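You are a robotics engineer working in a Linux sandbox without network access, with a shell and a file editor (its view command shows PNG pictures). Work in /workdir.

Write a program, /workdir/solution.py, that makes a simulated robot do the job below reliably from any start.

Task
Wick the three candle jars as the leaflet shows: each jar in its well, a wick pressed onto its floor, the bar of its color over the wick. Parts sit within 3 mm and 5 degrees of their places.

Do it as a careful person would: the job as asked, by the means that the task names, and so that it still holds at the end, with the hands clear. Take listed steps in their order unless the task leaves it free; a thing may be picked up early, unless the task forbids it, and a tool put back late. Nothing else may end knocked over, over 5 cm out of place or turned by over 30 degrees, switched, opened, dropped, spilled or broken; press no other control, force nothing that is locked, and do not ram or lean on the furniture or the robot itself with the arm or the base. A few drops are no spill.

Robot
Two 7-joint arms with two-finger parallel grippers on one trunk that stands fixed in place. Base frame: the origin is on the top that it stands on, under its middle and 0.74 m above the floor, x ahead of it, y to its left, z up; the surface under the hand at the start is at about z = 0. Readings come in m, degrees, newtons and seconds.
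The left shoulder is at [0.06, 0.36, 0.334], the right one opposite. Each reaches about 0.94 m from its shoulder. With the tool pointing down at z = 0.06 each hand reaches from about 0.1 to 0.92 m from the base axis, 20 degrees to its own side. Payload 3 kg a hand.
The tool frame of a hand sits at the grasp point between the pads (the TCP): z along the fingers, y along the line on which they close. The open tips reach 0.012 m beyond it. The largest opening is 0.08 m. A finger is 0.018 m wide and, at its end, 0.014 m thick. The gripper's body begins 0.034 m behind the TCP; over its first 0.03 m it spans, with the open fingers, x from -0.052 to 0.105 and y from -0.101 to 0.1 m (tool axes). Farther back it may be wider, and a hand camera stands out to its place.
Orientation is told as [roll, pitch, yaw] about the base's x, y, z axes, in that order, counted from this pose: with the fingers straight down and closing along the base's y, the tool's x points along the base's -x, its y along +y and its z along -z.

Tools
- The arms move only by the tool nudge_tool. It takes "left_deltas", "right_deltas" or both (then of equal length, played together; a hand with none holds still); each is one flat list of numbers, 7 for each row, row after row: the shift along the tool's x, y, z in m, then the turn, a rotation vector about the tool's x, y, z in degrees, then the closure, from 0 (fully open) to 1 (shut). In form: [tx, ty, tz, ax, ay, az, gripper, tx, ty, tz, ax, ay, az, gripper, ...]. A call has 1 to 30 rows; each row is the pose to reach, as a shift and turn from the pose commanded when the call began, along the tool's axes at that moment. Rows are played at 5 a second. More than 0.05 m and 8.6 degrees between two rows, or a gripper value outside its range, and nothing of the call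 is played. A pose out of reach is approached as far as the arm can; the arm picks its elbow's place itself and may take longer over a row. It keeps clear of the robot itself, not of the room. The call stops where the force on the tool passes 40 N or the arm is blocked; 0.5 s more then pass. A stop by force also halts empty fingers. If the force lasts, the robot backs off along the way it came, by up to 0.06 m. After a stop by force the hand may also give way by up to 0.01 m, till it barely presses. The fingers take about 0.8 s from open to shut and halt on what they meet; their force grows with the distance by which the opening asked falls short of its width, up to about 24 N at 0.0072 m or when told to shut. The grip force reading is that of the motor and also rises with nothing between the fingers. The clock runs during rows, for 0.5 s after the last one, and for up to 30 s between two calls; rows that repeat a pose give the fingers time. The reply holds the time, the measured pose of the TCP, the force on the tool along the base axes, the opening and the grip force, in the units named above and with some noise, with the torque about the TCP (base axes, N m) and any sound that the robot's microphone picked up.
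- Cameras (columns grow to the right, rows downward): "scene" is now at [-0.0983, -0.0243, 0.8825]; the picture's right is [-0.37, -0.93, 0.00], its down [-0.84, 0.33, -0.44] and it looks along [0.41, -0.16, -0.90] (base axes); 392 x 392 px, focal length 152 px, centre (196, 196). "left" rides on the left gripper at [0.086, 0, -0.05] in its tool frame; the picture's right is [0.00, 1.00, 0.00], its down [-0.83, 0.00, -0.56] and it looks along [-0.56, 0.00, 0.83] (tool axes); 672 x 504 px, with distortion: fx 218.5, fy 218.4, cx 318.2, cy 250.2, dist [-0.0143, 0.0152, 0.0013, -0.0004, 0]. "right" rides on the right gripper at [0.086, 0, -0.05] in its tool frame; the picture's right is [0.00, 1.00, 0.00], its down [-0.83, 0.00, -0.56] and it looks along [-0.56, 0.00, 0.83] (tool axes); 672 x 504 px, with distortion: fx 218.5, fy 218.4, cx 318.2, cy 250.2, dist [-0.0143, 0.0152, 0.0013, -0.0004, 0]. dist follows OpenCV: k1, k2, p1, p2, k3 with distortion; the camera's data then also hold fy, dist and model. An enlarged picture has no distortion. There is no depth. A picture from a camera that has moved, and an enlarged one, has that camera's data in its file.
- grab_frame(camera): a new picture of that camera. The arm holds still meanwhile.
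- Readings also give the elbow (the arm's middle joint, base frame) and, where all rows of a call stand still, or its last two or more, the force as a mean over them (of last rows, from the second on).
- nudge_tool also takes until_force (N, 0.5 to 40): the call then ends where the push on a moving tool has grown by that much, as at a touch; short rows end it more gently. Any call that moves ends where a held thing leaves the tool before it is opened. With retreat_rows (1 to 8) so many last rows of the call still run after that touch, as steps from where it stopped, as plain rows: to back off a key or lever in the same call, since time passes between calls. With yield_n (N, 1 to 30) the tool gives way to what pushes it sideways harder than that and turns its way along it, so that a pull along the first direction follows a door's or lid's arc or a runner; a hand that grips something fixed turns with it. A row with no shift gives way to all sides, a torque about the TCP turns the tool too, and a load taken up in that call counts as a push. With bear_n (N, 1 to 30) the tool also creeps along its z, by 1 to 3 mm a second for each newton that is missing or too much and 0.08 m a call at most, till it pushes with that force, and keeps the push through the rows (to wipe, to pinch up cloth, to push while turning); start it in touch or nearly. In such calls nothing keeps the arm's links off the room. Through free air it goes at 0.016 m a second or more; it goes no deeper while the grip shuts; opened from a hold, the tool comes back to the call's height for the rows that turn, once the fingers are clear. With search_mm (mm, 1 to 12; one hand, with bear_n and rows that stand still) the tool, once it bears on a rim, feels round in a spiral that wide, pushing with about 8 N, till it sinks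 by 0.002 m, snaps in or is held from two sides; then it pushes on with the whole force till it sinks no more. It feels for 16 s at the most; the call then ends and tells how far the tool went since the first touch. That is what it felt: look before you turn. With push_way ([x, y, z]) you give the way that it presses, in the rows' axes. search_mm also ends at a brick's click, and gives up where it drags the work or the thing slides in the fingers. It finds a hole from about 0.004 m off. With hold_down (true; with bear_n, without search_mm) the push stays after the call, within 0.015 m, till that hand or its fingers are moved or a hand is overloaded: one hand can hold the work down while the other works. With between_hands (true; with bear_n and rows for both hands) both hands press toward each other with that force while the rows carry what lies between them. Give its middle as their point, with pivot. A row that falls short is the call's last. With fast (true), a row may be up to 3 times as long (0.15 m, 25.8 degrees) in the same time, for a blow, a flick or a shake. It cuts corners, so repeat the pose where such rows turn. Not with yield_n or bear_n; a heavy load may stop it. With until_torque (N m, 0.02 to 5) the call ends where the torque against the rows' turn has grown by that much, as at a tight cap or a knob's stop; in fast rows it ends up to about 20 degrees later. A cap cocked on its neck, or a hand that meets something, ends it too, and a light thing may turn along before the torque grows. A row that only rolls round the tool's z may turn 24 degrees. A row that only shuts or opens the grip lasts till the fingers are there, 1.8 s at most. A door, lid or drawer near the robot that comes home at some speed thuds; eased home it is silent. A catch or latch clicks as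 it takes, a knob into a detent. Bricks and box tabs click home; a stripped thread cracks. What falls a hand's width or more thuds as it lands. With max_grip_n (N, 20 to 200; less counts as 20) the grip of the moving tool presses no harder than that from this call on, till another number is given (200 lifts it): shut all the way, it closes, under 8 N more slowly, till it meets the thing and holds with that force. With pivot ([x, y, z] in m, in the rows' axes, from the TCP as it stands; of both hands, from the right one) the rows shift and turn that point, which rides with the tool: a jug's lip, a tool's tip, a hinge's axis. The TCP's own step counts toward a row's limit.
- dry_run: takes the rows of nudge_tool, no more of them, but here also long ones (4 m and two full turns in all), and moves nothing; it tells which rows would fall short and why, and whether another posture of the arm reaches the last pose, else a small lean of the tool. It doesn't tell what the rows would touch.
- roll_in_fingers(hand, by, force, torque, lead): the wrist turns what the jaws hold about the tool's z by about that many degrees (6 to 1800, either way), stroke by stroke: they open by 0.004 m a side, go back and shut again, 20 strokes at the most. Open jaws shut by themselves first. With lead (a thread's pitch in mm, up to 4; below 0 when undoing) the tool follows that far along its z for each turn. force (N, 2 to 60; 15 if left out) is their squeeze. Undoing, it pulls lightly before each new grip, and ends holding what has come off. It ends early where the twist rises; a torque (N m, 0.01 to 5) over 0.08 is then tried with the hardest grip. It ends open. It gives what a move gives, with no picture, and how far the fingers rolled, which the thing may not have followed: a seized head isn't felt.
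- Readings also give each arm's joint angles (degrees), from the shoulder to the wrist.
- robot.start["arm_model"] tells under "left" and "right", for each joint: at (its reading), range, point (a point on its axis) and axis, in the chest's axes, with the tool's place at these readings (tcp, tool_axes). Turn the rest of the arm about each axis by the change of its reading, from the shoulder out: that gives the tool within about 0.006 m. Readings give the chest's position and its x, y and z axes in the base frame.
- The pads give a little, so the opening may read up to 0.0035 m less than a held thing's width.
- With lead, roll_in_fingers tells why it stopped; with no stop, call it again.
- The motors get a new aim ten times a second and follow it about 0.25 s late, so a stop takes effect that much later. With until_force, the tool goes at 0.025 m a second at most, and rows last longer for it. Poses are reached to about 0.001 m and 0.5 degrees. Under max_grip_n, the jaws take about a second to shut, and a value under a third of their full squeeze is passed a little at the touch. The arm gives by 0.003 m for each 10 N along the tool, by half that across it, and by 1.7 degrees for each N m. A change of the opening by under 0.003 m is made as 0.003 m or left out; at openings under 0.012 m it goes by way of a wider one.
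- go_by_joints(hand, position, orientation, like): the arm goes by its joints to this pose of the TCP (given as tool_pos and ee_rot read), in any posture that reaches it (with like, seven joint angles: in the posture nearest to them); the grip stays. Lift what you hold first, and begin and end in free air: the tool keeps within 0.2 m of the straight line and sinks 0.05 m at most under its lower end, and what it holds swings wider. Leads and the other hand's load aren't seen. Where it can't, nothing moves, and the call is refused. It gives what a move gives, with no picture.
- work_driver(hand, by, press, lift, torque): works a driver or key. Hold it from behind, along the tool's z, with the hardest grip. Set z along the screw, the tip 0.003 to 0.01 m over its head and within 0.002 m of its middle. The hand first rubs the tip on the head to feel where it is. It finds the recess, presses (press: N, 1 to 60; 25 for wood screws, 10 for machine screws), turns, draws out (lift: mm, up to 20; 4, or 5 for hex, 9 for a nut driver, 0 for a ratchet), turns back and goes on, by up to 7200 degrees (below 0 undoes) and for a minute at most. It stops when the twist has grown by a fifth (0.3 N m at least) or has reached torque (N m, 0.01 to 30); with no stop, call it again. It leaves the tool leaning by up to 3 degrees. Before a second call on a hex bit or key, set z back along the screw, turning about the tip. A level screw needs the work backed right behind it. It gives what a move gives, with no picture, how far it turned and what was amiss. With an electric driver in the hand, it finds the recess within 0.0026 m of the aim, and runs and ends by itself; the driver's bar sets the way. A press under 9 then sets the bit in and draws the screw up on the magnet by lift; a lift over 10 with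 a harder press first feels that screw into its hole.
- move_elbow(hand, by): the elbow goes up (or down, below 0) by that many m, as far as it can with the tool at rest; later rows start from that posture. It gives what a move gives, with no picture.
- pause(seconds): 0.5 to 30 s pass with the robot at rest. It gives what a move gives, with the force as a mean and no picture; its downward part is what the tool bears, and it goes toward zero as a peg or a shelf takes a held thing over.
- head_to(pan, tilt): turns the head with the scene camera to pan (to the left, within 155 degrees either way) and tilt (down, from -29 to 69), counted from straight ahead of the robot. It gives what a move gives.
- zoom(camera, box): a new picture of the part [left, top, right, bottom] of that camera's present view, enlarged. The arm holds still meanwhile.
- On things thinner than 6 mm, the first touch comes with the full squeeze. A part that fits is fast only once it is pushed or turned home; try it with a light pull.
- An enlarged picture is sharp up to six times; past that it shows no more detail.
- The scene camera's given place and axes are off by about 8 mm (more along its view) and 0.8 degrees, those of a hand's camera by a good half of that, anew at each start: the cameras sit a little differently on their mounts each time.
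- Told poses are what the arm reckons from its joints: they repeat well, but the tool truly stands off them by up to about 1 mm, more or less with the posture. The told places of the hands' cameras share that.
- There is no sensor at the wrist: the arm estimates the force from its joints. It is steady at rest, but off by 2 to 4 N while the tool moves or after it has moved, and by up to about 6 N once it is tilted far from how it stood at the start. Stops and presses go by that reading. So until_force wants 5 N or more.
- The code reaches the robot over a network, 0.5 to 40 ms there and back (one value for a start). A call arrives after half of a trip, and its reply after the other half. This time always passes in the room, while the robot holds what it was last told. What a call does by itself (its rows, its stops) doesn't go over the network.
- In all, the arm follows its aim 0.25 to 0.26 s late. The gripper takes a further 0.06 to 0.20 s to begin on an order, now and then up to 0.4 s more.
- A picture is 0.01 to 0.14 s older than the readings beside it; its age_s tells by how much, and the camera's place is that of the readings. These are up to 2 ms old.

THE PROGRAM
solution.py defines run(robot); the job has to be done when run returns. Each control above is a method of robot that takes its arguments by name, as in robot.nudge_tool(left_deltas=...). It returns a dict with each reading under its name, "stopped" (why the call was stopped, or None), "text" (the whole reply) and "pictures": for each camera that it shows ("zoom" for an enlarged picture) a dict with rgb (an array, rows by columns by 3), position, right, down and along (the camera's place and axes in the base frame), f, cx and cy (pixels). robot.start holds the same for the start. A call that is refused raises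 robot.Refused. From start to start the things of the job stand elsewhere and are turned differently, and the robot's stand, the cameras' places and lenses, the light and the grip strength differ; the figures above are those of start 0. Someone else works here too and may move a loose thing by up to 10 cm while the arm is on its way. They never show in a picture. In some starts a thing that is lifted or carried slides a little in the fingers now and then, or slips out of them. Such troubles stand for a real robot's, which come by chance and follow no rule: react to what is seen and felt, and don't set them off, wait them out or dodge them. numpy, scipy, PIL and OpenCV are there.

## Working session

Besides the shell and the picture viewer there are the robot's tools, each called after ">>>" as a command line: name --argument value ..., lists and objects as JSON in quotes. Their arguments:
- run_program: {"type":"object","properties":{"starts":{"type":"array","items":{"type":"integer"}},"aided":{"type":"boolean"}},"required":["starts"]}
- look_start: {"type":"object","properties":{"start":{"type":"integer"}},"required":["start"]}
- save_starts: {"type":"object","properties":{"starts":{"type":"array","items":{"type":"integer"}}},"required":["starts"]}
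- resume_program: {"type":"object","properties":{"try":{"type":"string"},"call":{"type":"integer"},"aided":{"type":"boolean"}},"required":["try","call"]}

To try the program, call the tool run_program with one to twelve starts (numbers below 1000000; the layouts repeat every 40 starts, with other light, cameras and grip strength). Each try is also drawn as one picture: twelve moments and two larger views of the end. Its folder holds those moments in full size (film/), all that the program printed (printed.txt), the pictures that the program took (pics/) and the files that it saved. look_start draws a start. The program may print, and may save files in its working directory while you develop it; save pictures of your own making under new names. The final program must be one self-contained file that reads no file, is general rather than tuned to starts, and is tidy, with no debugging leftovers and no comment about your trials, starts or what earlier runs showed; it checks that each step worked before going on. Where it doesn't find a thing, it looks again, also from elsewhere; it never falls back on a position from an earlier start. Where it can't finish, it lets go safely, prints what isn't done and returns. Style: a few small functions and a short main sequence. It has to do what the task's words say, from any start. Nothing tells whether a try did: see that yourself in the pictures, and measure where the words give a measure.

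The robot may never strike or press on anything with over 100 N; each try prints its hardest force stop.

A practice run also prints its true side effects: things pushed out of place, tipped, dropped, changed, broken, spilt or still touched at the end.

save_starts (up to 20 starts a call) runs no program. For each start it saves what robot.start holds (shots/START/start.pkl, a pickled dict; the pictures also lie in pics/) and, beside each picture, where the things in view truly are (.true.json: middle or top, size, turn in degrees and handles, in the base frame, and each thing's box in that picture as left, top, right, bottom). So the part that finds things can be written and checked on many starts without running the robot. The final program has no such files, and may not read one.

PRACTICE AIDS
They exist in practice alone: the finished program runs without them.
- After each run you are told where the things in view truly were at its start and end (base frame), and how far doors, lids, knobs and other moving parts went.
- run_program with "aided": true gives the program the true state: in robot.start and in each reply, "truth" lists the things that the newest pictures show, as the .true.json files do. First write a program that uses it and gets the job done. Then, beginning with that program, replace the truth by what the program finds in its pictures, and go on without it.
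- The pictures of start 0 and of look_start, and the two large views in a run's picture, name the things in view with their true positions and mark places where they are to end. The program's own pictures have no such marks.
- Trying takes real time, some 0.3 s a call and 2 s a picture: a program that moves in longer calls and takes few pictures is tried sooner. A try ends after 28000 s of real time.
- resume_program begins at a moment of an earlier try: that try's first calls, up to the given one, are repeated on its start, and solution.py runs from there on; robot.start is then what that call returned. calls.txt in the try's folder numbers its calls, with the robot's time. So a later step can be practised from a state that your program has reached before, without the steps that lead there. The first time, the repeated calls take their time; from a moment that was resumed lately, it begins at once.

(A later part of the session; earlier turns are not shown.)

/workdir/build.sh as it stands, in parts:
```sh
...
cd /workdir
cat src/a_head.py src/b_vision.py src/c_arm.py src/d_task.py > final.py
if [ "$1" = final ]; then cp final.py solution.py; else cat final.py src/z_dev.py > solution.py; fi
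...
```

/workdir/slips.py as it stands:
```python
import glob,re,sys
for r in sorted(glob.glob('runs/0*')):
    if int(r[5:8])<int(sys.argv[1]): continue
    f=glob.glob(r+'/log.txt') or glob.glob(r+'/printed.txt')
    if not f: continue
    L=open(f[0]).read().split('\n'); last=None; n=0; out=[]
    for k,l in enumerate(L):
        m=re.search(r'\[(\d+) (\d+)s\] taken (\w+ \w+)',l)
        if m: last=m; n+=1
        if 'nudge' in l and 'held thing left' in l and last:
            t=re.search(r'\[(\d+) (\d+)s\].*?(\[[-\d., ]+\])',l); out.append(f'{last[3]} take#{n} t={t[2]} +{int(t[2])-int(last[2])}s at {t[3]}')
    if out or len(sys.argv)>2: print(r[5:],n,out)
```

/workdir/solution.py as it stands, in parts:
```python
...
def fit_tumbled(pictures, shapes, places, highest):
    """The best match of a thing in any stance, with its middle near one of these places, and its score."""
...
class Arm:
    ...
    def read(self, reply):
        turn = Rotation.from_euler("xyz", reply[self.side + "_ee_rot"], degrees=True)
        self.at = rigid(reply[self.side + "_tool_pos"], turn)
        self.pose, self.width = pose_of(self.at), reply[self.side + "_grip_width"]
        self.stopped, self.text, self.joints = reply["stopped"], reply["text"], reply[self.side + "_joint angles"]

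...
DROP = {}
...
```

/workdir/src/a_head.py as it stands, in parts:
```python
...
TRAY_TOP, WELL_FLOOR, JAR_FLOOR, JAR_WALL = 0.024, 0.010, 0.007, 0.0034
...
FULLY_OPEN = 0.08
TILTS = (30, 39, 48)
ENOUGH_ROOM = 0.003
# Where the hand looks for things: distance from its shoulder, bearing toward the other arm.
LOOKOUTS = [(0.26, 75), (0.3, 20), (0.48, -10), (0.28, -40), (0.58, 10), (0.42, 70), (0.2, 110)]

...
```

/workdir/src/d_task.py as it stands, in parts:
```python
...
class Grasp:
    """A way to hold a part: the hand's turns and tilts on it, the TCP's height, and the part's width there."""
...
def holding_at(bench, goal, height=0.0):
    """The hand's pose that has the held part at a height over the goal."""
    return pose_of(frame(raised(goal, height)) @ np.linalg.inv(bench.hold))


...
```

```bash
cd /workdir; cat src/d_task.py; cat src/z_dev.py
```

```text
# ---------------------------------------------------------------- the things

class Grasp:
    """A way to hold a part: the hand's turns and tilts on it, the TCP's height, and the part's width there."""

    def __init__(self, turns, tilts, height, width, spare=0.016, lead=0.0, places=(0,)):
        self.height, self.width, self.opening = height, width, min(width + spare, FULLY_OPEN)
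        self.frames = np.array([[frame(shifted([0, along, height, turn, tilt], lead * np.sin(np.radians(tilt))))
                                 for turn in turns] for tilt, along in grid(tilts, places)])

    def poses(self, at):
        """The hand's poses on a part, by variant and by turn; under the table where it would have to roll."""
        hands = frame(at) @ self.frames
        tips_clear = abs(hands[..., 2, :3]) @ [0.009, 0, 0.012] + 0.0022
        hands[..., 2, 3] += np.clip(tips_clear - hands[..., 2, 3], 0, 0.006)
        return np.where(abs(hands[..., 2, 1:2]) < 0.15, pose_of(hands), [0, 0, -1, 0, 0])


class Thing:
    """A loose thing. A part has a seat in the tray, which it enters from `entry` above."""

    def __init__(self, kind, colour, shapes, footprint, grasps=(), seat=0.0, entry=0.0):
        self.kind, self.colour, self.name = kind, colour, f"{colour} {kind}"
        self.patch, self.shape, self.tumbled = shapes
        self.footprint, self.grasps, self.seat, self.entry = footprint, grasps, seat, entry
        self.is_round = footprint[0] == 0
        self.pose, self.tries = None, 0
        self.done, self.astray, self.out_of_socket = False, False, False

    def corners(self, margin):
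        return self.shape.box(self.pose, margin)

    def measure(self, picture, guess, doubt, finest=0.0003):
        """The pose near a guess that a picture shows, and its score."""
        shape = self.patch if self.out_of_socket or abs(guess[4]) > 45 else self.shape
        return picture.fit(shape, guess, [doubt, doubt, 0, 0 if self.is_round else 3, 0], finest)

    def confirm(self, picture, guess, outline, needed):
        """Take a rough match as the thing's pose if its finer edges agree."""
        if outline > 0.35:
            pose, detail = self.measure(picture, guess, 0.003, 0.0005)
            if (outline + detail) / 2 > (needed if self.is_round or pose[4] else 0.71):
                pose[3] -= 0 if self.pose is None else 180 * round((pose[3] - self.pose[3]) / 180)
                self.pose = pose
                return True
        return False

    def stays(self, picture):
        """Whether a picture shows the thing about where it was."""
        reach = [0.006, 0.006, 0, 0 if self.is_round else 5, 0]
        return (self.pose is not None and not self.astray
                and self.confirm(picture, *picture.fit(self.patch, self.pose, reach), 0.5))

    def turns_up(self, picture):
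        """Whether a picture shows the thing anywhere on the table; one that is astray, in any stance."""
        size, turns = 2 * max(self.footprint[::2]), (0,) if self.is_round else range(0, 180, 12)
        if self.astray:
            pose, score = fit_tumbled([picture], (self.patch, self.tumbled), picture.spots(self.patch, size)[:4], 0.03)
            self.pose = pose if score > 0.5 else self.pose
            return score > 0.5
        standing = self.pose is None or self.pose[2] < 0.005
        return standing and self.confirm(picture, *picture.search(self.patch, size, turns), 0.6)


def make_parts(colour):
    """The jar, wick and bar that belong together.

    The first grasp of each sets it in the tray; the others are for a part that is hemmed in or has toppled.
    """
    radius, height, _ = JARS[colour]
    length, wick_foot, bar_foot = 2 * radius + 0.013, WELL_FLOOR + JAR_FLOOR, WELL_FLOOR + height - BAR_FEET
    around, askew = range(0, 360, 15), [side + skew for side in (90, 270) for skew in (-30, -15, 15, 30)]
    any_tilt, places = (-15, 0, 15, *TILTS), (0, -0.018, 0.018)
    jar_grasps = [*(Grasp(around, tilts, height - 0.01, 2 * radius)
                    for tilts in ((21, *TILTS), (-52, -42, -20, 0, 67, 77), (-75, -60, 90))),
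                  Grasp(around, (105, 120, 135), 0.01, 2 * radius)]
    wick_grasps = [Grasp(around, TILTS, WICK_LENGTH - 0.01, 0.003),
                   *(Grasp(around, tilts, z, 0.003, lead=0.008)
                     for tilts in ((-57, -48, -39, 62, 72, 82), (-95, 95, 110, 125)) for z in (0.045, 0.065))]
    bar_grasps = [*(Grasp((0, 180), tilts, z, length, 0.012, lead) for tilts, z, lead in (
                      (TILTS, 0.018, 0.008), (any_tilt, 0.018, 0.008),
                      ((-43, 66), 0.013, 0.012), ((-90, -75, -60), 0.011, 0.011),
                      ((-133, 156), -0.003, 0.008), ((-180, -165, -148), -0.003, 0.008))),
                  Grasp((90, 270), any_tilt, 0.018, 0.02, 0.016, 0.008, places),
                  Grasp(askew, any_tilt, 0.018, 0.02, 0.028, 0.008, places)]
    return (Thing("jar", colour, jar_shapes(colour), (0, 0, radius), jar_grasps, WELL_FLOOR, TRAY_TOP - WELL_FLOOR),
            Thing("wick", colour, WICK, (0, 0, 0.005), wick_grasps, wick_foot, height - JAR_FLOOR),
            Thing("bar", colour, bar_shapes(colour, length), (0.01, length / 2, 0),
                  bar_grasps, bar_foot, wick_foot + WICK_LENGTH - bar_foot))


class Bench:
    """The working arm, and what is known of the table."""

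    def __init__(self, robot):
        self.robot, self.arm, self.tray, self.leaflet = robot, None, None, None
        self.jars, self.wicks, bars = zip(*map(make_parts, JARS))
        self.bars = tuple(sorted(bars, key=lambda bar: bar.seat))
        self.parts = self.jars + self.wicks + self.bars
        self.holder = Thing("holder", "wick", HOLDER, (0.025, 0.085, 0))
        self.sightings, self.grips_tried = [], []
        self.held, self.grasp, self.hold, self.taken_from = None, None, None, None
        self.least_room = ENOUGH_ROOM

    def holds(self):
        """Whether the fingers stand as wide as the part that they took."""
        return bool(self.held) and -min(0.004, self.grasp.width / 2) < self.arm.width - self.grasp.width < 0.002

    def home(self, part):
        return shifted(raised(self.tray, part.seat), 0, JARS[part.colour][2])

    def filled(self):
        """The bench as it will be once the jars and wicks are set."""
        later = copy.copy(self)
        later.parts = [*map(copy.copy, self.jars + self.wicks), *self.bars]
        for part in later.parts[:-len(self.bars)]:
            part.pose, part.done = self.home(part), True
        return later

    def obstacles(self, without=()):
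        things = [thing for thing in [self.holder, *self.parts] if thing not in [*without, self.held]]
        found = [(thing.pose, *thing.footprint, thing.shape.height) for thing in things if thing.pose is not None]
        unseen = [(np.zeros(5), 1, 1, 0, 0.1)] if len(found) < len(things) else []
        leaflet = [(shifted(self.leaflet, foot) + [0, 0, -0.005, 0, lean], 0.012, 0.208, 0.005, length)
                   for foot, lean, length in ((0.012, 30, 0.31), (0.18, -9, 0.272))]
        return [*ROBOT, *leaflet, (self.tray, 0.044, 0.145, 0, TRAY_TOP), *found, *unseen]

    def merit(self, poses, opening, without=()):
        """The clearance at each pose, a little less where the arm is strained."""
        flat = poses.reshape(-1, 5)
        room = self.arm.room(flat, hand_points(opening), self.obstacles(without))
        return (np.minimum(room, 0.014) * self.arm.ease(flat)).reshape(poses.shape[:-1])

    def travel(self, goals, above=0.0):
        """Go `above` the first of these poses that a way leads to, and tell which it was."""
        points = hand_points(self.arm.opening)
        if self.held:
            points = np.vstack([points, apply(self.hold, self.held.shape.surface)])
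        for goal in goals[:14]:
            way = self.arm.route(raised(goal, above), points, self.obstacles(), goal)
            if way is not None:
                if not self.arm.follow(way):
                    if self.held:
                        self.held.pose = pose_of(self.arm.at @ self.hold)
                    raise Trouble(f"the arm was held up on its way ({self.arm.stopped})")
                return goal
        raise NoRoom("the arm finds no clear way")

    def overlook(self, spot, height, turn=0):
        """Bring the hand's camera over a spot, with the hand turned from its bearing by about `turn`."""
        facing = np.array([*spot[:2], height, self.arm.polar(spot)[1] + turn, 0])
        choices = grid([0, 0.03, 0.07, 0.12], [0, -20, 20, -45, 45, -80, 80], TILTS[:2])
        poses = np.array([shifted(facing + [0, 0, up, aside, tilt], 0.04 + height / 3) for up, aside, tilt in choices])
        clear = self.arm.room(poses, hand_points(self.arm.opening), self.obstacles()) > 0.025
        self.travel(poses[clear][np.argsort(np.abs(choices[clear]) @ [600, 1, 3])])


# ---------------------------------------------------------------- finding

def choose_arm(bench):
    """Find tray and leaflet with the head's camera; take the arm at the tray and park the other."""
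    camera, area = Camera(bench.robot, "scene"), ((0.1, 0.7), (-0.5, 0.5))
    table = grid(*area, [0])
    for pan in (None, 0, -30, 30):
        if pan is not None:
            bench.robot.head_to(pan=pan, tilt=60)
        eye = camera.shoot().told
        bench.tray, score = camera.shoot(table, eye).search(TRAY, 0.08, range(0, 180, 6), area)
        if score > 0.35:
            break
    else:
        raise Trouble("the tray is not to be seen")
    side, other = ("left", "right") if bench.tray[1] > 0 else ("right", "left")
    bench.arm, idle = Arm(bench.robot, side), Arm(bench.robot, other)
    idle.go(np.r_[idle.pose[:2], 0.45, idle.pose[3:]])
    idle.go(np.array([0.33, 0.2 * idle.sign, 0.55, 0, 0]))
    bench.leaflet, score = camera.shoot(table, eye).leaflet()
    idle.go(np.array([0.25, 0.31 * idle.sign, 0.66, 0, 0]))
    if score < 0.3:
        raise Trouble("the leaflet is not to be seen")


def screws_shown(picture, tray):
    """Each screw that a picture shows near its place on the tray: its index, that place, and where it shows."""
    for index, screw in enumerate(apply(frame(tray), SCREWS)):
        pose, score = picture.fit(SCREW, [*screw, 0, 0], [0.003, 0.003, 0, 0, 0], 0.0003)
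        if score > 0.45:
            yield index, screw, pose[:3]


def sight_screws(bench, along, height, turn, doubt):
    """Look at the tray, whose place is known within `doubt`, and note where its screws show."""
    bench.overlook(shifted(bench.tray, 0, along), height, turn)
    picture = bench.arm.look(TRAY.box(bench.tray, doubt))
    tray, _ = picture.fit(TRAY, bench.tray, [doubt, doubt, doubt / 2, 150 * doubt, 0], 0.001)
    bench.sightings += [(picture, index, picture.pixels(shown)) for index, _, shown in screws_shown(picture, tray)]


def tray_shift(bench):
    """How far the tray seems to have moved, since the arm reckons its place differently in each posture."""
    picture = bench.arm.look(TRAY.box(bench.tray, 0.004))
    shifts = [shown - screw for _, screw, shown in screws_shown(picture, bench.tray)]
    return np.r_[np.median([*shifts, np.zeros(3)][:max(2, len(shifts))], 0), 0, 0]


def calibrate(bench):
    """Work out how the hand's camera truly sits and where the tray is, from the sightings of its screws."""
    def unpack(values):
        return rigid(values[:3], Rotation.from_rotvec(values[3:6])), np.r_[values[6:8], 0, values[8], 0]

    def misses(values):
        correction, tray = unpack(values)
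        screws = apply(frame(tray), SCREWS)
        return np.hstack([picture.pixels(screws[index], picture.told @ correction) - pixel
                          for picture, index, pixel in bench.sightings] + [values[:3] * 60, values[3:6] * 40])

    rough = least_squares(misses, np.r_[np.zeros(6), bench.tray[[0, 1, 3]]], x_scale="jac")
    result = least_squares(misses, rough.x, x_scale="jac", loss="soft_l1")
    if len(bench.sightings) < 7 or np.median(abs(result.fun)) > 1.5:
        raise Trouble("the tray's screws could not be measured")
    bench.arm.camera.correction, tray = unpack(result.x)
    bench.leaflet[:2] += tray[:2] - bench.tray[:2]
    bench.tray = tray


def orient_tray(bench):
    """Turn the tray's pose so that the wells lie in the order of their sizes."""
    bench.overlook(bench.tray, 0.12)
    picture = bench.arm.look(TRAY.box(bench.tray, 0))
    fits = [picture.fit(WELLS, bench.tray + [0, 0, 0, turn, 0], [0.001, 0.001, 0, 0, 0]) for turn in (0, 180)]
    bench.tray[3] = max(fits, key=lambda fit: fit[1])[0][3]


def learn_table(bench):
    """Calibrate the hand's camera on the tray, and find all the parts."""
    for along, turn in ((0, -60), (0, 60), (-0.1, 0), (0.1, 0), (0.05, -30), (-0.05, 30), (0.05, 80), (-0.05, -80)):
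        if len(bench.sightings) < 13:
            with contextlib.suppress(NoRoom):
                sight_screws(bench, along, 0.19, turn, 0.04)
    calibrate(bench)
    find(bench, bench.parts)
    for along in (-0.09, 0.09):
        sight_screws(bench, along, 0.08, 0, 0.004)
    calibrate(bench)
    orient_tray(bench)


def track_wicks(bench, picture):
    """List the wicks that show in their sockets, or where they were last seen."""
    seen = []
    for wick, socket in zip(bench.wicks, apply(frame(bench.holder.pose), SOCKETS)):
        if wick.out_of_socket and not wick.done:
            seen += [wick] if wick.stays(bench.arm.look(wick.corners(0.02))) else []
        elif not wick.done:
            wick.pose = np.r_[socket, 0, 0]
            pose, score = wick.measure(picture, wick.pose, 0.003, 0.0005)
            if score > 0.4:
                wick.pose = pose
                seen.append(wick)
    return seen


def survey(bench):
    """Take a wide picture, bring the loose things up to date with it, and list those it shows."""
    picture, things = bench.arm.look(), [bench.holder, *bench.jars, *bench.bars]
    seen = [thing for thing in things if thing.done or thing.stays(picture)]
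    rest = picture.without(apply(frame(bench.leaflet), LEAFLET.outline[:, :3]))
    for thing in sorted(things, key=lambda thing: thing.astray - (thing in seen)):
        if thing not in seen and thing.turns_up(rest):
            seen.append(thing)
        if thing.pose is not None:
            rest = rest.without(thing.corners(0.002))
    return seen + ([] if bench.holder.pose is None else track_wicks(bench, picture))


def find(bench, parts):
    """Look over the table from one place after another, till each of these parts was seen."""
    arm, missing = bench.arm, set(parts)
    tour = arm.unpolar([[distance, -arm.sign * bearing, 0, 0, 0] for distance, bearing in LOOKOUTS])
    for spot in [part.pose for part in parts if part.pose is not None][:1] + list(tour):
        with contextlib.suppress(Trouble):
            bench.overlook(spot, 0.22)
            missing -= {part for part in survey(bench) if not part.astray or examine(bench, part, part.pose)}
        if not missing:
< truncated lines 287-420 >
...ench.hold = bench.hold @ frame(slide)


def holding_at(bench, goal, height=0.0):
    """The hand's pose that has the held part at a height over the goal."""
    return pose_of(frame(raised(goal, height)) @ np.linalg.inv(bench.hold))


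def carry(bench, goals, height):
    """Bring the held part over the best of these poses, and tell which it was."""
    hands = holding_at(bench, goals)
    merits = bench.merit(hands, bench.grasp.opening, company(bench, bench.held, goals[0]))
    hand = bench.travel(hands[np.argsort(-merits)[:np.sum(merits > bench.least_room - ENOUGH_ROOM)]], above=height)
    check_grip(bench)
    return goals[np.argmin(abs(hands - hand).sum(1))]


def touch_down(bench, goal):
    """Lower the held part till it is felt to stand; give its height over the goal."""
    arm = bench.arm
    if arm.go(holding_at(bench, goal, 0.004), 0.004, until_force=7):
        arm.go(holding_at(bench, goal, -0.008), 0.0015, until_force=6)
    check_grip(bench)
    return bench.held.pose[2] - goal[2]


def press(arm):
    """Press a wick that touches the floor, until its tab is heard to take."""
    for force in (10, 15, 22):
        if "snap" not in arm.text:
            arm.go(raised(arm.pose, -0.008), 0.0015, until_force=force)
    return "snap" in arm.text


def seat(bench, home):
    """Line the held part up with its seat and lower it in; where it catches, try a little to each side."""
    arm, part = bench.arm, bench.held
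    close, home = 0.014 if part.kind == "wick" else part.entry + 0.005, home + tray_shift(bench)
    for ahead, aside in ((0, 0), (0.0012, 0), (-0.0006, 0.001), (-0.0006, -0.001)):
        goal = shifted(home, ahead, aside)
        check_hold(bench)
        arm.go(holding_at(bench, goal, part.entry + 0.01))
        arm.go(holding_at(bench, goal, close), 0.01, until_force=6)
        check_hold(bench)
        arm.settle(holding_at(bench, goal, close))
        height = touch_down(bench, goal)
        if height < 0.012 and press(arm) if part.kind == "wick" else height < 0.004:
            return
        arm.go(holding_at(bench, goal, part.entry + 0.014))
    raise Trouble(f"the {part.name} does not go home")


def let_go(bench, rise):
    bench.arm.fingers(max(bench.arm.opening, bench.arm.width + 0.013) if bench.held else bench.arm.opening)
    bench.held = None
    bench.arm.go(raised(bench.arm.pose, rise), 0.015)


def is_home(bench, part):
    """Whether a close picture shows a jar or a bar within its tolerance."""
    home = bench.home(part) + tray_shift(bench)
    pose, score = part.measure(bench.arm.look(part.shape.box(home, 0.01)), home, 0.002)
    part.done = score > 0.75 and apart(pose, home) < 0.003 and abs(pose[3] - home[3]) < 5
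    if part.done:
        part.pose, part.astray = pose, False
    return part.done


def set_part(bench, part):
    """Take a part, seat it in the tray and see that it is there; a wick has been heard to stick by then."""
    home, turns = bench.home(part), grid([0], [0], [0], range(0, 360, 15 if part.is_round else 180), [0])
    take(bench, part, part.grasps[0], home)
    seat(bench, carry(bench, home + turns, part.entry + (0.012 if part.kind == "jar" else 0.016)))
    let_go(bench, part.entry + 0.012 if part.kind == "bar" else 0.05)
    if part.kind == "wick":
        part.pose, part.done = home, True
    elif not is_home(bench, part):
        raise Trouble(f"the {part.name} is not in its place")


def best_lean(bench):
    """The tilt to put the held part down at: the nearest to upright from which it tips onto its foot or its side."""
    tilts = np.array((-26, 48) if bench.held.kind == "bar" else (-35, 60)) - holding_at(bench, np.zeros(5))[4]
    lean = np.clip(0, *tilts)
    return np.clip(np.sign(lean) * 90 * ((abs(lean) + 64) // 90), *tilts)


def free_spots(bench, lean):
    """Poses on the open table where the held part can be put at a lean and be taken again with ease; nearest first."""
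    arm, part, later, stance = bench.arm, bench.held, bench.filled(), 90 * round(lean / 90)
    spots = arm.unpolar(grid(np.arange(0.3, 0.56, 0.035), np.arange(-30, 90, 6) * -arm.sign,
                             [part.shape.resting(lean)], range(0, 360, 45), [lean]))
    spots = spots[clearance(apply(frame(spots), part.shape.surface), bench.obstacles()) > 0.035]
    spots = spots[bench.merit(holding_at(bench, spots), bench.grasp.opening) > 0.007]
    for grasp, spot in itertools.product(part.grasps, sorted(spots, key=lambda spot: apart(spot, part.pose))):
        resting = [*spot[:2], part.shape.resting(stance), spot[3], stance]
        if later.merit(grasp.poses(resting), grasp.opening).max() > 0.011:
            yield spot


def put_down(bench):
    """Put the held part on the open table, or else back where it was."""
    spots = list(itertools.islice(free_spots(bench, best_lean(bench)), 0, 42, 3))
    for goals in filter(len, (spots, [bench.taken_from])):
        with contextlib.suppress(NoRoom):
            goal = carry(bench, np.array(goals), 0.03)
            touch_down(bench, goal)
            bench.held.pose = goal
            return let_go(bench, 0.06)
    raise Trouble(f"there is no room to put the {bench.held.name} down")


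def lay_out(bench, part):
    """Take a hemmed-in or toppled part any way that there is room for, and put it in the open."""
    for grasp in sorted(part.grasps[1:], key=lambda grasp: -min(grips(bench, part, grasp)[1], 0.006)):
        with contextlib.suppress(NoRoom):
            take(bench, part, grasp)
            break
    else:
        raise NoRoom(f"there is no room to take the {part.name}")
    put_down(bench)
    if part.pose[4] or part.kind == "wick":
        find_again(bench, part)


def recover(bench):
    """After a mishap: put down what is still in the fingers, and get the hand clear."""
    if bench.holds():
        try:
            return put_down(bench)
        except Trouble:
            if bench.holds():
                bench.arm.go(raised(bench.arm.pose, -0.2), 0.004, until_force=6)
    if bench.held:
        bench.held.pose = bench.held.pose * [1, 1, 0, 1, 0]
    let_go(bench, 0.06)


def free_hemmed_bars(bench):
    """Lay out the bars that could hardly be taken once the tray is filled."""
    for bar in bench.bars:
        now, later = (max(grips(state, bar, grasp)[1] for grasp in bar.grasps) for state in (bench, bench.filled()))
        if later < 0.007 and now > later + 0.001:
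            try:
                lay_out(bench, bar)
            except Trouble:
                recover(bench)
                find_again(bench, bar)


def attempt(bench, part):
    """One try at a part; where the hand has no room for it, make room or ask for less."""
    try:
        set_part(bench, part)
        bench.least_room = ENOUGH_ROOM
    except NoRoom:
        with contextlib.suppress(NoRoom):
            if not bench.held and (part.tries % 2 or grips(bench, part, part.grasps[0])[1] < 0.011):
                return lay_out(bench, part)
        bench.least_room = max(bench.least_room - 0.002, -ENOUGH_ROOM)
        if bench.held:
            raise


def set_all(bench, parts):
    """Bring each of these parts to its place, with fresh tries after a mishap; jars that have room go first."""
    def promise(part):
        room = grips(bench, part, part.grasps[0], bench.home(part))[1] if part.kind == "jar" else 0
        return np.clip(room, 0, 0.007) - 0.003 * (part.tries // 3)

    while not all(part.done for part in parts):
        part = max((part for part in parts if not part.done), key=promise)
        if part.tries > 11:
            raise Trouble(f"too many mishaps with the {part.name}")
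        try:
            attempt(bench, part)
        except Trouble as trouble:
            print(f"Trying again: {trouble}.")
            recover(bench)
            find_again(bench, part)
        part.tries += 1


def check_bars(bench):
    """Look at the bars once more, and set anew any that has been turned or shifted."""
    for bar in bench.bars:
        bench.overlook(bar.pose, 0.15)
        if not is_home(bench, bar):
            find_again(bench, bar)
    set_all(bench, bench.bars)


def run(robot):
    bench = Bench(robot)
    try:
        choose_arm(bench)
        learn_table(bench)
        free_hemmed_bars(bench)
        for parts in (bench.jars, bench.wicks, bench.bars):
            set_all(bench, parts)
        check_bars(bench)
        print("All three jars are wicked.")
    except (Trouble, robot.Refused) as trouble:
        print(f"Stopped: {trouble}. Not done:", ", ".join(part.name for part in bench.parts if not part.done))
        if bench.arm:
            recover(bench)


# ================= DEV ONLY
import time, pickle, traceback
np.set_printoptions(precision=4, suppress=True, linewidth=220)
DEV = dict(n=0, truth=[], t=0, bench=None, pics={})
class Spy:
    def __init__(s, r): s.r = r; s.start = r.start; s.Refused = r.Refused
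    def __getattr__(s, k):
        f = getattr(s.r, k)
        def g(**kw):
            d = f(**kw); DEV['n'] += 1
            if 'time_s' in d: DEV['t'] = d['time_s']
            if d.get('truth') and k == 'zoom': DEV['truth'] = d['truth']
            extra = [l for l in d['text'].split('\n') if 'heard' in l]
            if k == 'nudge_tool':
                side = 'left' if 'left_deltas' in kw else 'right'
                if d['stopped'] or extra:
                    log('  nudge', {a: b for a, b in kw.items() if 'deltas' not in a}, d[side + '_tool_pos'], d[side + '_ee_rot'], 'w', d[side + '_grip_width'], 'F', d[side + '_wrist_force'], extra, (d['stopped'] or '').split('): ')[-1][:40])
            if k == 'go_by_joints': log('BY JOINTS', d[kw['hand'] + '_joint angles'])
            if k == 'dry_run' and 'short' in d['text']: log('  dry', d['text'][:200].replace('\n', ' '))
            if k == 'zoom':
                b = DEV['bench']
                DEV['pics'][DEV['n']] = dict(truth=d.get('truth'), cor=b.arm.camera.correction if b and b.arm else None, white=b.arm.camera.white if b and b.arm else None, at=b.arm.at if b and b.arm else None, hold=b.hold if b else None, held=b.held.name if b and b.held else None, tray=b.tray if b else None)
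            return d
        return g
_print = print
def log(*a):
    with open('log.txt', 'a') as f: _print(f"[{DEV['n']} {DEV['t']:.0f}s]", *a, file=f)
def print(*a): log(*a); _print(*a)
def true_of(th, pose):
    nm = {'jar': th.colour + ' candle jar', 'bar': th.colour + ' centering bar', 'wick': 'wick', 'holder': 'wick holder'}[th.kind]
    c = [t for t in DEV['truth'] if t['name'] == nm]
    if not c or pose is None: return ''
    mid = apply(frame(pose), [[0, 0, th.shape.height / 2]])[0]
    t = min(c, key=lambda t: np.linalg.norm(t['centre'] - mid))
    return f"e{np.round((mid - t['centre']) * 1000, 1)}" + ('' if th.is_round else f"y{wrap(pose[3] - t['yaw'] - 90, 180):.1f}") + (f" TILT {t['tilt']}" if t['tilt'] else '')
def wrapf(name, after, before=None):
    f = globals()[name]
    def g(*a, **k):
        if before: before(*a)
        r = f(*a, **k); after(r, *a); return r
    globals()[name] = g
LAST = {}
def wrapm(cls, name):
    f = getattr(cls, name)
    def g(*a, **k):
        r = f(*a, **k); LAST[name] = r; return r
    setattr(cls, name, g)
for m in ('fit', 'fit_held', 'search', 'leaflet'): wrapm(Picture, m)
wrapf('choose_arm', lambda r, b: log('tray', LAST['search'], 'leaflet', LAST['leaflet']))
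def _cal(r, b):
    c = b.arm.camera.correction; sc = apply(frame(b.tray), SCREWS)
    res = np.array([np.linalg.norm(p.pixels(sc[i], p.told @ c) - q) * np.linalg.norm(p.told[:3, 3] - sc[i]) / p.f * 1000 for p, i, q in b.sightings])
    log('calib', c[:3, 3], Rotation.from_matrix(c[:3, :3]).as_rotvec(degrees=True), 'tray', b.tray, 'leaflet', b.leaflet, 'res mm', np.round(res, 1))
wrapf('calibrate', _cal)
wrapf('orient_tray', lambda r, b: log('tray', b.tray))
wrapf('survey', lambda r, b: log('survey', b.arm.pose[:3], ' | '.join(f"{t.name} {true_of(t, t.pose)}" for t in r if not t.done)))
wrapf('approach', lambda r, b, p, g, goal: log('grip', p.name, r, 'polar', b.arm.polar(r), 'merit', b.merit(r, g.opening, [p])))
wrapf('take', lambda r, b, p, g, *_: log('taken', p.name, p.pose, 'score %.2f' % LAST['fit'][1], true_of(p, p.pose), 'w', b.arm.width, 'hold', pose_of(b.hold)))
wrapf('check_hold', lambda r, b: log('hold slide', LAST['fit_held'][0], 'score %.2f' % LAST['fit_held'][1], true_of(b.held, pose_of(b.arm.at @ b.hold)), 'at', b.arm.pose))
wrapf('seat', lambda r, b, goal: log('seated, off mm', np.round((pose_of(b.arm.at @ b.hold) - goal)[:3] * 1000, 1)))
wrapf('is_home', lambda r, b, p: log('HOME' if r else 'NOT HOME', p.name, 'off mm', np.round((LAST['fit'][0] - b.home(p))[:4] * [1000, 1000, 1000, 1], 1), 'score %.2f' % LAST['fit'][1], true_of(p, p.pose)))
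wrapf('put_down', lambda r, b: log('put down', b.arm.pose))
wrapf('sighted', lambda r, b, p: log('sighted' if r is not None else 'NOT SIGHTED', p.name, 'score %.2f' % LAST['fit'][1]))
wrapf('tray_shift', lambda r, b: log('tray shift', r[:2] * 1000))
wrapf('attempt', lambda r, b, p: p.done or log('attempt open', p.name, b.least_room))
wrapf('lay_out', lambda r, b, p: log('made room', p.pose))
wrapf('fit_tumbled', lambda r, *a: LAST.update(tumbled=r[1], views=len(a[0])))
wrapf('examine', lambda r, b, p, near: log('examined', r, p.name, p.pose, 'views %d score %.2f' % (LAST['views'], LAST['tumbled']), true_of(p, p.pose)))
DROP = {}
_follow = Arm.follow
def follow(s, poses, **o):
    b = DEV['bench']; import sys
    if b.held and b.held.name in DROP and sys._getframe(1).f_code.co_name == 'travel' and sys._getframe(3).f_code.co_name == 'set_part':
        back, up, tilt = DROP.pop(b.held.name)
        d = np.array([apart(q, poses[-1]) for q in poses]); k = max(1, int(np.argmax(d < back + 0.03)))
        at = poses[k] + (poses[-1] - poses[k]) * [1, 1, 0, 0, 0] * max(0, 1 - back / max(d[k], 1e-3)); at[2] += up; at[4] += tilt
        if tilt: at[2] = up
        _follow(s, poses[:k]); _follow(s, line(pose_of(s.aim), at, 0.02)); s.opening = 0.08; _follow(s, [at, at, at]); s.go(raised(at, 0.08)); s.fingers(0)
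        log('DROPPED', b.held.name, at); s.stopped = 'dropped'; b.hold = frame([0, 0, -0.08, 0, 0]) @ b.hold; b.hold = np.linalg.inv(s.at) @ frame([*at[:2], 0, at[3], 0]); return False
    r = _follow(s, poses, **o)
    if not r and not s.stopped: log('FELL SHORT', s.pose, 'of', poses[-1], s.joints)
    DEV['j3'] = max(DEV.get('j3', 0), abs(s.joints[2])); DEV['j5'] = max(DEV.get('j5', 0), abs(s.joints[4]))
    return r
Arm.follow = follow
_set_all = set_all
def set_all(b, parts):
    if parts is b.jars or not ONLY_JARS: _set_all(b, parts)
ONLY_JARS = False
_B = Bench.__init__
def _init(s, r): _B(s, r); DEV['bench'] = s
Bench.__init__ = _init
_run = run
def run(robot):
    t = time.time()
    try: _run(Spy(robot))
    finally:
        pickle.dump(DEV['pics'], open('pics.pkl', 'wb')); log('end real %.0f s, cpu %.0f s' % (time.time() - t, time.process_time()), 'j3', DEV.get('j3'), 'j5', DEV.get('j5'))
```

```bash
cd /workdir; sed -n 280,425p src/d_task.py; tail -5 solution.py; ls runs | tail; cat lg.sh
```

```text
    arm, missing = bench.arm, set(parts)
    tour = arm.unpolar([[distance, -arm.sign * bearing, 0, 0, 0] for distance, bearing in LOOKOUTS])
    for spot in [part.pose for part in parts if part.pose is not None][:1] + list(tour):
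        with contextlib.suppress(Trouble):
            bench.overlook(spot, 0.22)
            missing -= {part for part in survey(bench) if not part.astray or examine(bench, part, part.pose)}
        if not missing:
            return
    raise Trouble("not found: " + ", ".join(part.name for part in missing))


def views(bench, middle, reach):
    """Pictures from up to three sides of what lies within reach of a point."""
    facing, pictures = np.r_[middle, bench.arm.polar(np.r_[middle, 0, 0])[1], 0], []
    bench.arm.opening = FULLY_OPEN
    for ahead, aside in ((0, -0.14), (0.09, 0), (0, 0.14), (-0.08, 0), (-0.12, 0.12), (-0.12, -0.12)):
        if len(pictures) < 3:
            with contextlib.suppress(Trouble):
                bench.overlook(shifted(facing, ahead, aside), 0.14)
                pictures.append(bench.arm.look(grid((-reach, reach), (-reach, reach), (0, 0.07)) + [*middle[:2], 0]))
    return pictures


def examine(bench, part, near):
    """See how a part that is astray stands, leans or lies near a pose; tell whether it is there."""
    middle, is_wick = part.shape.box(near, 0).mean(0), part.kind == "wick"
    pictures = views(bench, middle, 0.1 if is_wick else 0.055)
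    places = grid(middle[:1], middle[1:2], [middle[2], middle[2], 0.01, 0.04, 0.07])
    if is_wick and pictures:
        places = cream_places(pictures, middle)
        places = places[clearance(places[:, None], bench.obstacles([part])) > 0.003][:300]
    pose, score = fit_tumbled(pictures, (part.patch, part.tumbled), places, 0.08 if len(pictures) > 1 else 0.03)
    if score > (0.45 if is_wick else 0.55):
        pose = mouth_up(pictures, part.shape, pose) if part.kind == "jar" and abs(pose[4]) > 60 else pose
        part.pose, part.astray = pose * [1, 1, pose[2] > 0.004, 1, 0] if abs(pose[4]) < 5 else pose, False
    return not part.astray


def find_again(bench, part):
    """After a mishap, see where the part is now."""
    home, part.astray, part.out_of_socket = bench.home(part), True, part.kind == "wick"
    bench.arm.unwind()
    if part.kind == "wick":
        if not any(examine(bench, part, near) for near in (part.pose, home, bench.holder.pose)):
            raise Trouble(f"not found: {part.name}")
    elif apart(part.pose, home) > 0.02 or not (is_home(bench, part) or examine(bench, part, home)):
        find(bench, [part])


# ---------------------------------------------------------------- handling

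def company(bench, part, at):
    """The things that the hand may come close to when it has this part at a pose."""
    on_its_jar = part.kind != "jar" and apart(at, bench.home(part)) < 0.01
    return [part] + [other for other in bench.parts if other.done and on_its_jar]


def grips(bench, part, grasp, goal=None):
    """The poses to grip a part from, so that it can also be set down at the goal; best first, and the best merit."""
    poses = grasp.poses(part.pose)
    merits = bench.merit(poses, grasp.opening, company(bench, part, part.pose))
    if goal is not None:
        putting = bench.merit(grasp.poses(goal), grasp.opening, company(bench, part, goal)).max(1, keepdims=True)
        merits = np.minimum(merits, putting) * 0.9 + np.maximum(merits, putting) * 0.1
    best = poses.reshape(-1, 5)[np.argsort(-merits.ravel())[:np.sum(merits > bench.least_room)]]
    tries = [sum(apart(pose, old) < 0.008 and abs(wrap(pose[3] - old[3])) < 20 for old in bench.grips_tried)
             for pose in best]
    return best[np.argsort(tries, kind="stable")], merits.max()


def nearest(poses, pose):
    misses = poses.reshape(-1, 5) - pose
    misses[:, 3] = wrap(misses[:, 3])
    return pose + misses[np.argmin(abs(misses) @ [500, 500, 0, 1, 1])]


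def sighted(bench, part):
    """The pose that a close picture shows for a part; None if it is not where it was."""
    pose, score = part.measure(bench.arm.look(part.corners(0.008)), part.pose, 0.002)
    return pose if score > (0.3 if part.out_of_socket else 0.45) and apart(pose, part.pose) < 0.004 else None


def approach(bench, part, grasp, goal):
    """Hover over a part until two fresh looks agree with the plan; give the pose to grip it from."""
    bench.arm.opening = grasp.opening
    for _ in range(4):
        grip = bench.travel(grips(bench, part, grasp, goal)[0], above=0.06)
        if part not in survey(bench):
            find(bench, [part])
            continue
        grip = nearest(grasp.poses(part.pose), grip)
        room = bench.merit(grip, grasp.opening, company(bench, part, part.pose))
        if (apart(grip, bench.arm.pose) < 0.012 and room > bench.least_room - 0.002
                and bench.arm.go(raised(grip, 0.05)) and sighted(bench, part) is not None):
            return grip
    raise Trouble(f"the {part.name} does not keep its place")


def squared(part, hand):
    """The part's frame in the hand once the pads have squared it; `hand` is their frame on it before that."""
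    hand = pose_of(hand)
    if part.is_round:
        hand = pose_of(frame([0, 0, 0, -hand[3], 0]) @ frame(hand))
    hold = np.linalg.inv(frame([*hand[:3], 90 * round(hand[3] / 90), hand[4]]))
    hold[1, 3] = 0
    return hold


def take(bench, part, grasp, goal=None):
    """Grip a part and lift it."""
    arm, grip = bench.arm, approach(bench, part, grasp, goal)
    bench.grips_tried.append(grip)
    if not arm.go(grip, 0.01, until_force=7):
        raise Trouble(f"the hand met something on its way down to the {part.name}")
    pose = sighted(bench, part)
    if pose is None:
        raise Trouble(f"the {part.name} is not between the fingers")
    grip = nearest(grasp.poses(pose), grip)
    arm.settle(grip)
    arm.fingers(0)
    bench.held, bench.grasp, bench.hold = part, grasp, squared(part, np.linalg.inv(frame(pose)) @ arm.at)
    check_grip(bench)
    bench.taken_from = part.pose
    arm.go(raised(grip, 0.03), 0.015)
    check_grip(bench)


def check_grip(bench):
    bench.held.pose = pose_of(bench.arm.at @ bench.hold)
    if not bench.holds():
        raise Trouble(f"the {bench.held.name} is not in the fingers")


def check_hold(bench):
    """See how the held part sits in the fingers now."""
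    check_grip(bench)
    part, within = bench.held, bench.arm.at @ bench.hold
    slide, score = bench.arm.look(part.corners(0.012)).fit_held(part.shape, within, bench.grasp.height)
    if score < 0.5:
        raise Trouble(f"the {part.name} is not to be seen in the fingers")
    bench.hold = bench.hold @ frame(slide)


def holding_at(bench, goal, height=0.0):
    """The hand's pose that has the held part at a height over the goal."""
    return pose_of(frame(raised(goal, height)) @ np.linalg.inv(bench.hold))
    t = time.time()
    try: _run(Spy(robot))
    finally:
        pickle.dump(DEV['pics'], open('pics.pkl', 'wb')); log('end real %.0f s, cpu %.0f s' % (time.time() - t, time.process_time()), 'j3', DEV.get('j3'), 'j5', DEV.get('j5'))
DROP.update({'green wick': (0.0,0.0,0), 'orange wick': (0.15,0.12,-60), 'orange bar': (0.13,0.07,-58), 'green bar': (0.13,0.16,-58)})
023_start24
023_start25
023_start26
023_start27
024_start21
024_start27
024_start36
025_start10
025_start3
025_start6
#!/bin/bash
# lg.sh RUN startpattern count width
grep -v "dry\|hold slide\|calib\|force on the tool\|survey\|seated" runs/$1/log.txt | awk "/${2:-tray}/{f=1} f" | sed 's/  */ /g; s/polar \[[^]]*\] //; s/\(merit -\?0\.[0-9][0-9][0-9][0-9]\)[0-9]*/\1/; s/ hold \[.*//' | cut -c1-${4:-150} | head -${3:-50}
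```

```bash
cd /workdir; cp -r src src_v025; python3 - <<'E'
import re
p='src/d_task.py'; s=open(p).read()
s=s.replace('''                   *(Grasp(around, tilts, z, 0.003, lead=0.008)
                     for tilts in ((-57, -48, -39, 62, 72, 82), (-95, 95, 110, 125)) for z in (0.045, 0.065))]''',
'''                   *(Grasp(around, tilts, 0.065, 0.003, lead=0.008)
                     for tilts in ((-48, -39, 62, 72), (-95, -60, 82, 95, 110, 125)))]''')
s=s.replace('''    pose, score = fit_tumbled(pictures, (part.patch, part.tumbled), places, 0.08 if len(pictures) > 1 else 0.03)
''','''    highest = TRAY_TOP if is_wick or len(pictures) < 2 else 0.08
    pose, score = fit_tumbled(pictures, (part.patch, part.tumbled), places, highest)
''')
s=s.replace('''    tilts = np.array((-26, 48) if bench.held.kind == "bar" else (-35, 60)) - holding_at(bench, np.zeros(5))[4]
''','''    tilts = np.array(SWING[bench.held.kind]) - holding_at(bench, np.zeros(5))[4]
''')
open(p,'w').write(s)
p='src/a_head.py'; s=open(p).read()
s=s.replace('''TILTS = (30, 39, 48)
''','''TILTS = (30, 39, 48)
# Between which tilts the hand may put a part down on the table.
SWING = {"jar": (-35, 60), "wick": (-48, 72), "bar": (-26, 48)}
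''')
open(p,'w').write(s)
E
./build.sh; cat >> solution.py <<'E'
DROP.update({'green wick': (0.0,0.0,0), 'orange wick': (0.15,0.12,-60), 'orange bar': (0.13,0.07,-58), 'green bar': (0.13,0.16,-58)})
E
python3 slips.py 5 | tail -40
```

```text
1219 final.py
014_start8 9 ['green jar take#2 t=106 +23s at [0.2384, -0.085, 0.0899]']
015_start20 8 ['green jar take#2 t=84 +2s at [0.2744, -0.1755, 0.0862]']
015_start45 1 ['green jar take#1 t=60 +2s at [0.2292, -0.2129, 0.1027]']
015_start52 3 ['blue jar take#3 t=98 +1s at [0.426, 0.3813, 0.1404]']
017_start20 11 ['blue jar take#4 t=133 +2s at [0.2359, -0.0065, 0.0913]']
017_start36 16 ['blue bar take#10 t=300 +6s at [0.4996, -0.3782, 0.1482]']
017_start45 10 ['orange bar take#7 t=216 +2s at [0.387, -0.3614, 0.0655]']
019_start6 7 ['blue jar take#3 t=141 +1s at [0.3059, 0.4942, 0.0928]']
022_start6 7 ['green jar take#1 t=109 +24s at [0.3732, 0.1818, 0.0661]']
023_start24 10 ['orange jar take#2 t=114 +25s at [0.1165, -0.0212, 0.0899]']
023_start25 11 ['green jar take#1 t=68 +1s at [0.3048, -0.1102, 0.0865]']
023_start27 22 ['orange jar take#2 t=130 +27s at [0.1286, -0.0632, 0.0908]', 'orange bar take#7 t=285 +3s at [0.5193, -0.2952, 0.1478]', 'orange bar take#22 t=840 +6s at [0.5038, -0.2891, 0.0721]']
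025_start6 18 ['orange wick take#12 t=496 +7s at [0.5318, 0.4151, 0.0502]']
```

>>> run_program --starts '[3,6,10]' --aided true

```text
start 3: the program ran to its end; ended at 241 s after 198 calls; force stops 0; side effects: none; picture: runs/026_start3/film.png
truly, at the start (base frame, m): orange candle jar middle [0.212, 0.02, 0.023], turned -103.0 degrees; orange centering bar middle [0.685, -0.305, 0.008], turned 45.0 degrees; green candle jar middle [0.387, -0.266, 0.029], turned -71.0 degrees; green centering bar middle [0.489, -0.25, 0.008], turned -45.0 degrees; blue candle jar middle [0.278, -0.095, 0.035], turned -97.0 degrees; blue centering bar middle [0.309, -0.498, 0.008], turned 77.0 degrees; wick middle [0.557, -0.359, 0.052], turned -41.0 degrees; wick middle [0.598, -0.395, 0.052], turned -41.0 degrees; wick middle [0.64, -0.432, 0.052], turned -41.0 degrees; leaflet middle [0.564, -0.032, 0.133], turned -57.0 degrees; wick holder middle [0.598, -0.395, 0.007], turned -41.0 degrees
truly, at the end (base frame, m): orange candle jar middle [0.238, -0.221, 0.033], turned -118.0 degrees; orange centering bar middle [0.685, -0.305, 0.008], turned 45.0 degrees; green candle jar middle [0.303, -0.285, 0.039], turned -101.0 degrees; green centering bar middle [0.489, -0.25, 0.008], turned -45.0 degrees; blue candle jar middle [0.371, -0.354, 0.045], turned -143.0 degrees; blue centering bar middle [0.309, -0.498, 0.008], turned 77.0 degrees; wick middle [0.557, -0.359, 0.052], turned -41.0 degrees; wick middle [0.391, -0.234, 0.006], turned -75.0 degrees; wick middle [0.303, -0.285, 0.063], turned -59.0 degrees; wick holder middle [0.598, -0.395, 0.007], turned -41.0 degrees; leaflet middle [0.564, -0.032, 0.133], turned -57.0 degrees
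Trying again: the arm was held up on its way (dropped).
Trying again: the green wick is not between the fingers.
Stopped: row 1 steps farther than a row can; nothing moved. Not done: orange wick, blue wick, orange bar, green bar, blue bar

start 6: the program ran to its end; ended at 1080 s after 880 calls; force stops 0; side effects: none; picture: runs/026_start6/film.png
truly, at the start (base frame, m): orange candle jar middle [0.375, 0.181, 0.023], turned 17.0 degrees; orange centering bar middle [0.055, -0.15, 0.008], turned 50.0 degrees; green candle jar middle [0.488, 0.271, 0.029], turned -95.0 degrees; green centering bar middle [0.209, -0.151, 0.008], turned 63.0 degrees; blue candle jar middle [0.307, 0.493, 0.035], turned 79.0 degrees; blue centering bar middle [0.26, 0.073, 0.008], turned -107.0 degrees; leaflet middle [0.609, 0.1, 0.133], turned -121.0 degrees
truly, at the end (base frame, m): orange candle jar middle [0.345, 0.327, 0.033], turned 63.0 degrees; orange centering bar middle [0.055, -0.15, 0.008], turned 50.0 degrees; green candle jar middle [0.281, 0.264, 0.039], turned -109.0 degrees; green centering bar middle [0.209, -0.151, 0.008], turned 63.0 degrees; blue candle jar middle [0.212, 0.195, 0.045], turned -11.0 degrees; blue centering bar middle [0.26, 0.073, 0.008], turned -107.0 degrees; wick middle [0.281, 0.264, 0.063], turned -88.0 degrees; wick middle [0.427, 0.398, 0.046], turned -90.0 degrees; wick middle [0.212, 0.195, 0.063], turned -98.0 degrees
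Trying again: the arm was held up on its way (dropped).
Trying again: the arm was held up on its way (dropped).
Trying again: the orange wick is not between the fingers.
Trying again: the orange wick does not keep its place.
Trying again: the orange wick does not keep its place.
Trying again: the orange wick does not keep its place.
Trying again: the orange wick does not keep its place.
Trying again: the orange wick does not keep its place.
Trying again: the orange wick does not keep its place.
Trying again: the orange wick does not keep its place.
Trying again: the orange wick does not keep its place.
Stopped: too many mishaps with the orange wick. Not done: orange wick, orange bar, green bar, blue bar

start 10: the program ran to its end; ended at 819 s after 674 calls; force stops 0; side effects: none; picture: runs/026_start10/film.png
truly, at the start (base frame, m): orange candle jar middle [0.338, -0.114, 0.023], turned 15.0 degrees; orange centering bar middle [0.547, -0.328, 0.008], turned 62.0 degrees; green candle jar middle [0.257, 0.077, 0.029], turned -177.0 degrees; green centering bar middle [0.697, -0.562, 0.008], turned 100.0 degrees; blue candle jar middle [0.378, -0.207, 0.035], turned -44.0 degrees; blue centering bar middle [0.366, -0.504, 0.008], turned 25.0 degrees; wick middle [0.543, -0.449, 0.052], turned -74.0 degrees; wick middle [0.558, -0.501, 0.052], turned -74.0 degrees; wick middle [0.573, -0.554, 0.052], turned -74.0 degrees; leaflet middle [0.569, -0.064, 0.133], turned -29.0 degrees; wick holder middle [0.558, -0.501, 0.007], turned -74.0 degrees
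truly, at the end (base frame, m): orange candle jar middle [0.238, -0.221, 0.033], turned 61.0 degrees; orange centering bar middle [0.238, -0.221, 0.057], turned 135.0 degrees; green candle jar middle [0.302, -0.285, 0.039], turned 123.0 degrees; green centering bar middle [0.302, -0.284, 0.069], turned 135.0 degrees; blue candle jar middle [0.371, -0.354, 0.045], turned -74.0 degrees; blue centering bar middle [0.371, -0.353, 0.081], turned 135.0 degrees; wick middle [0.371, -0.354, 0.063], turned -60.0 degrees; wick middle [0.238, -0.221, 0.063], turned 74.0 degrees; wick middle [0.302, -0.285, 0.063], turned -44.0 degrees; wick holder middle [0.558, -0.501, 0.007], turned -74.0 degrees; leaflet middle [0.569, -0.064, 0.133], turned -29.0 degrees
Trying again: the arm was held up on its way (dropped).
Trying again: the arm was held up on its way (dropped).
Trying again: the arm was held up on its way (dropped).
Trying again: the arm was held up on its way (dropped).
All three jars are wicked.
```

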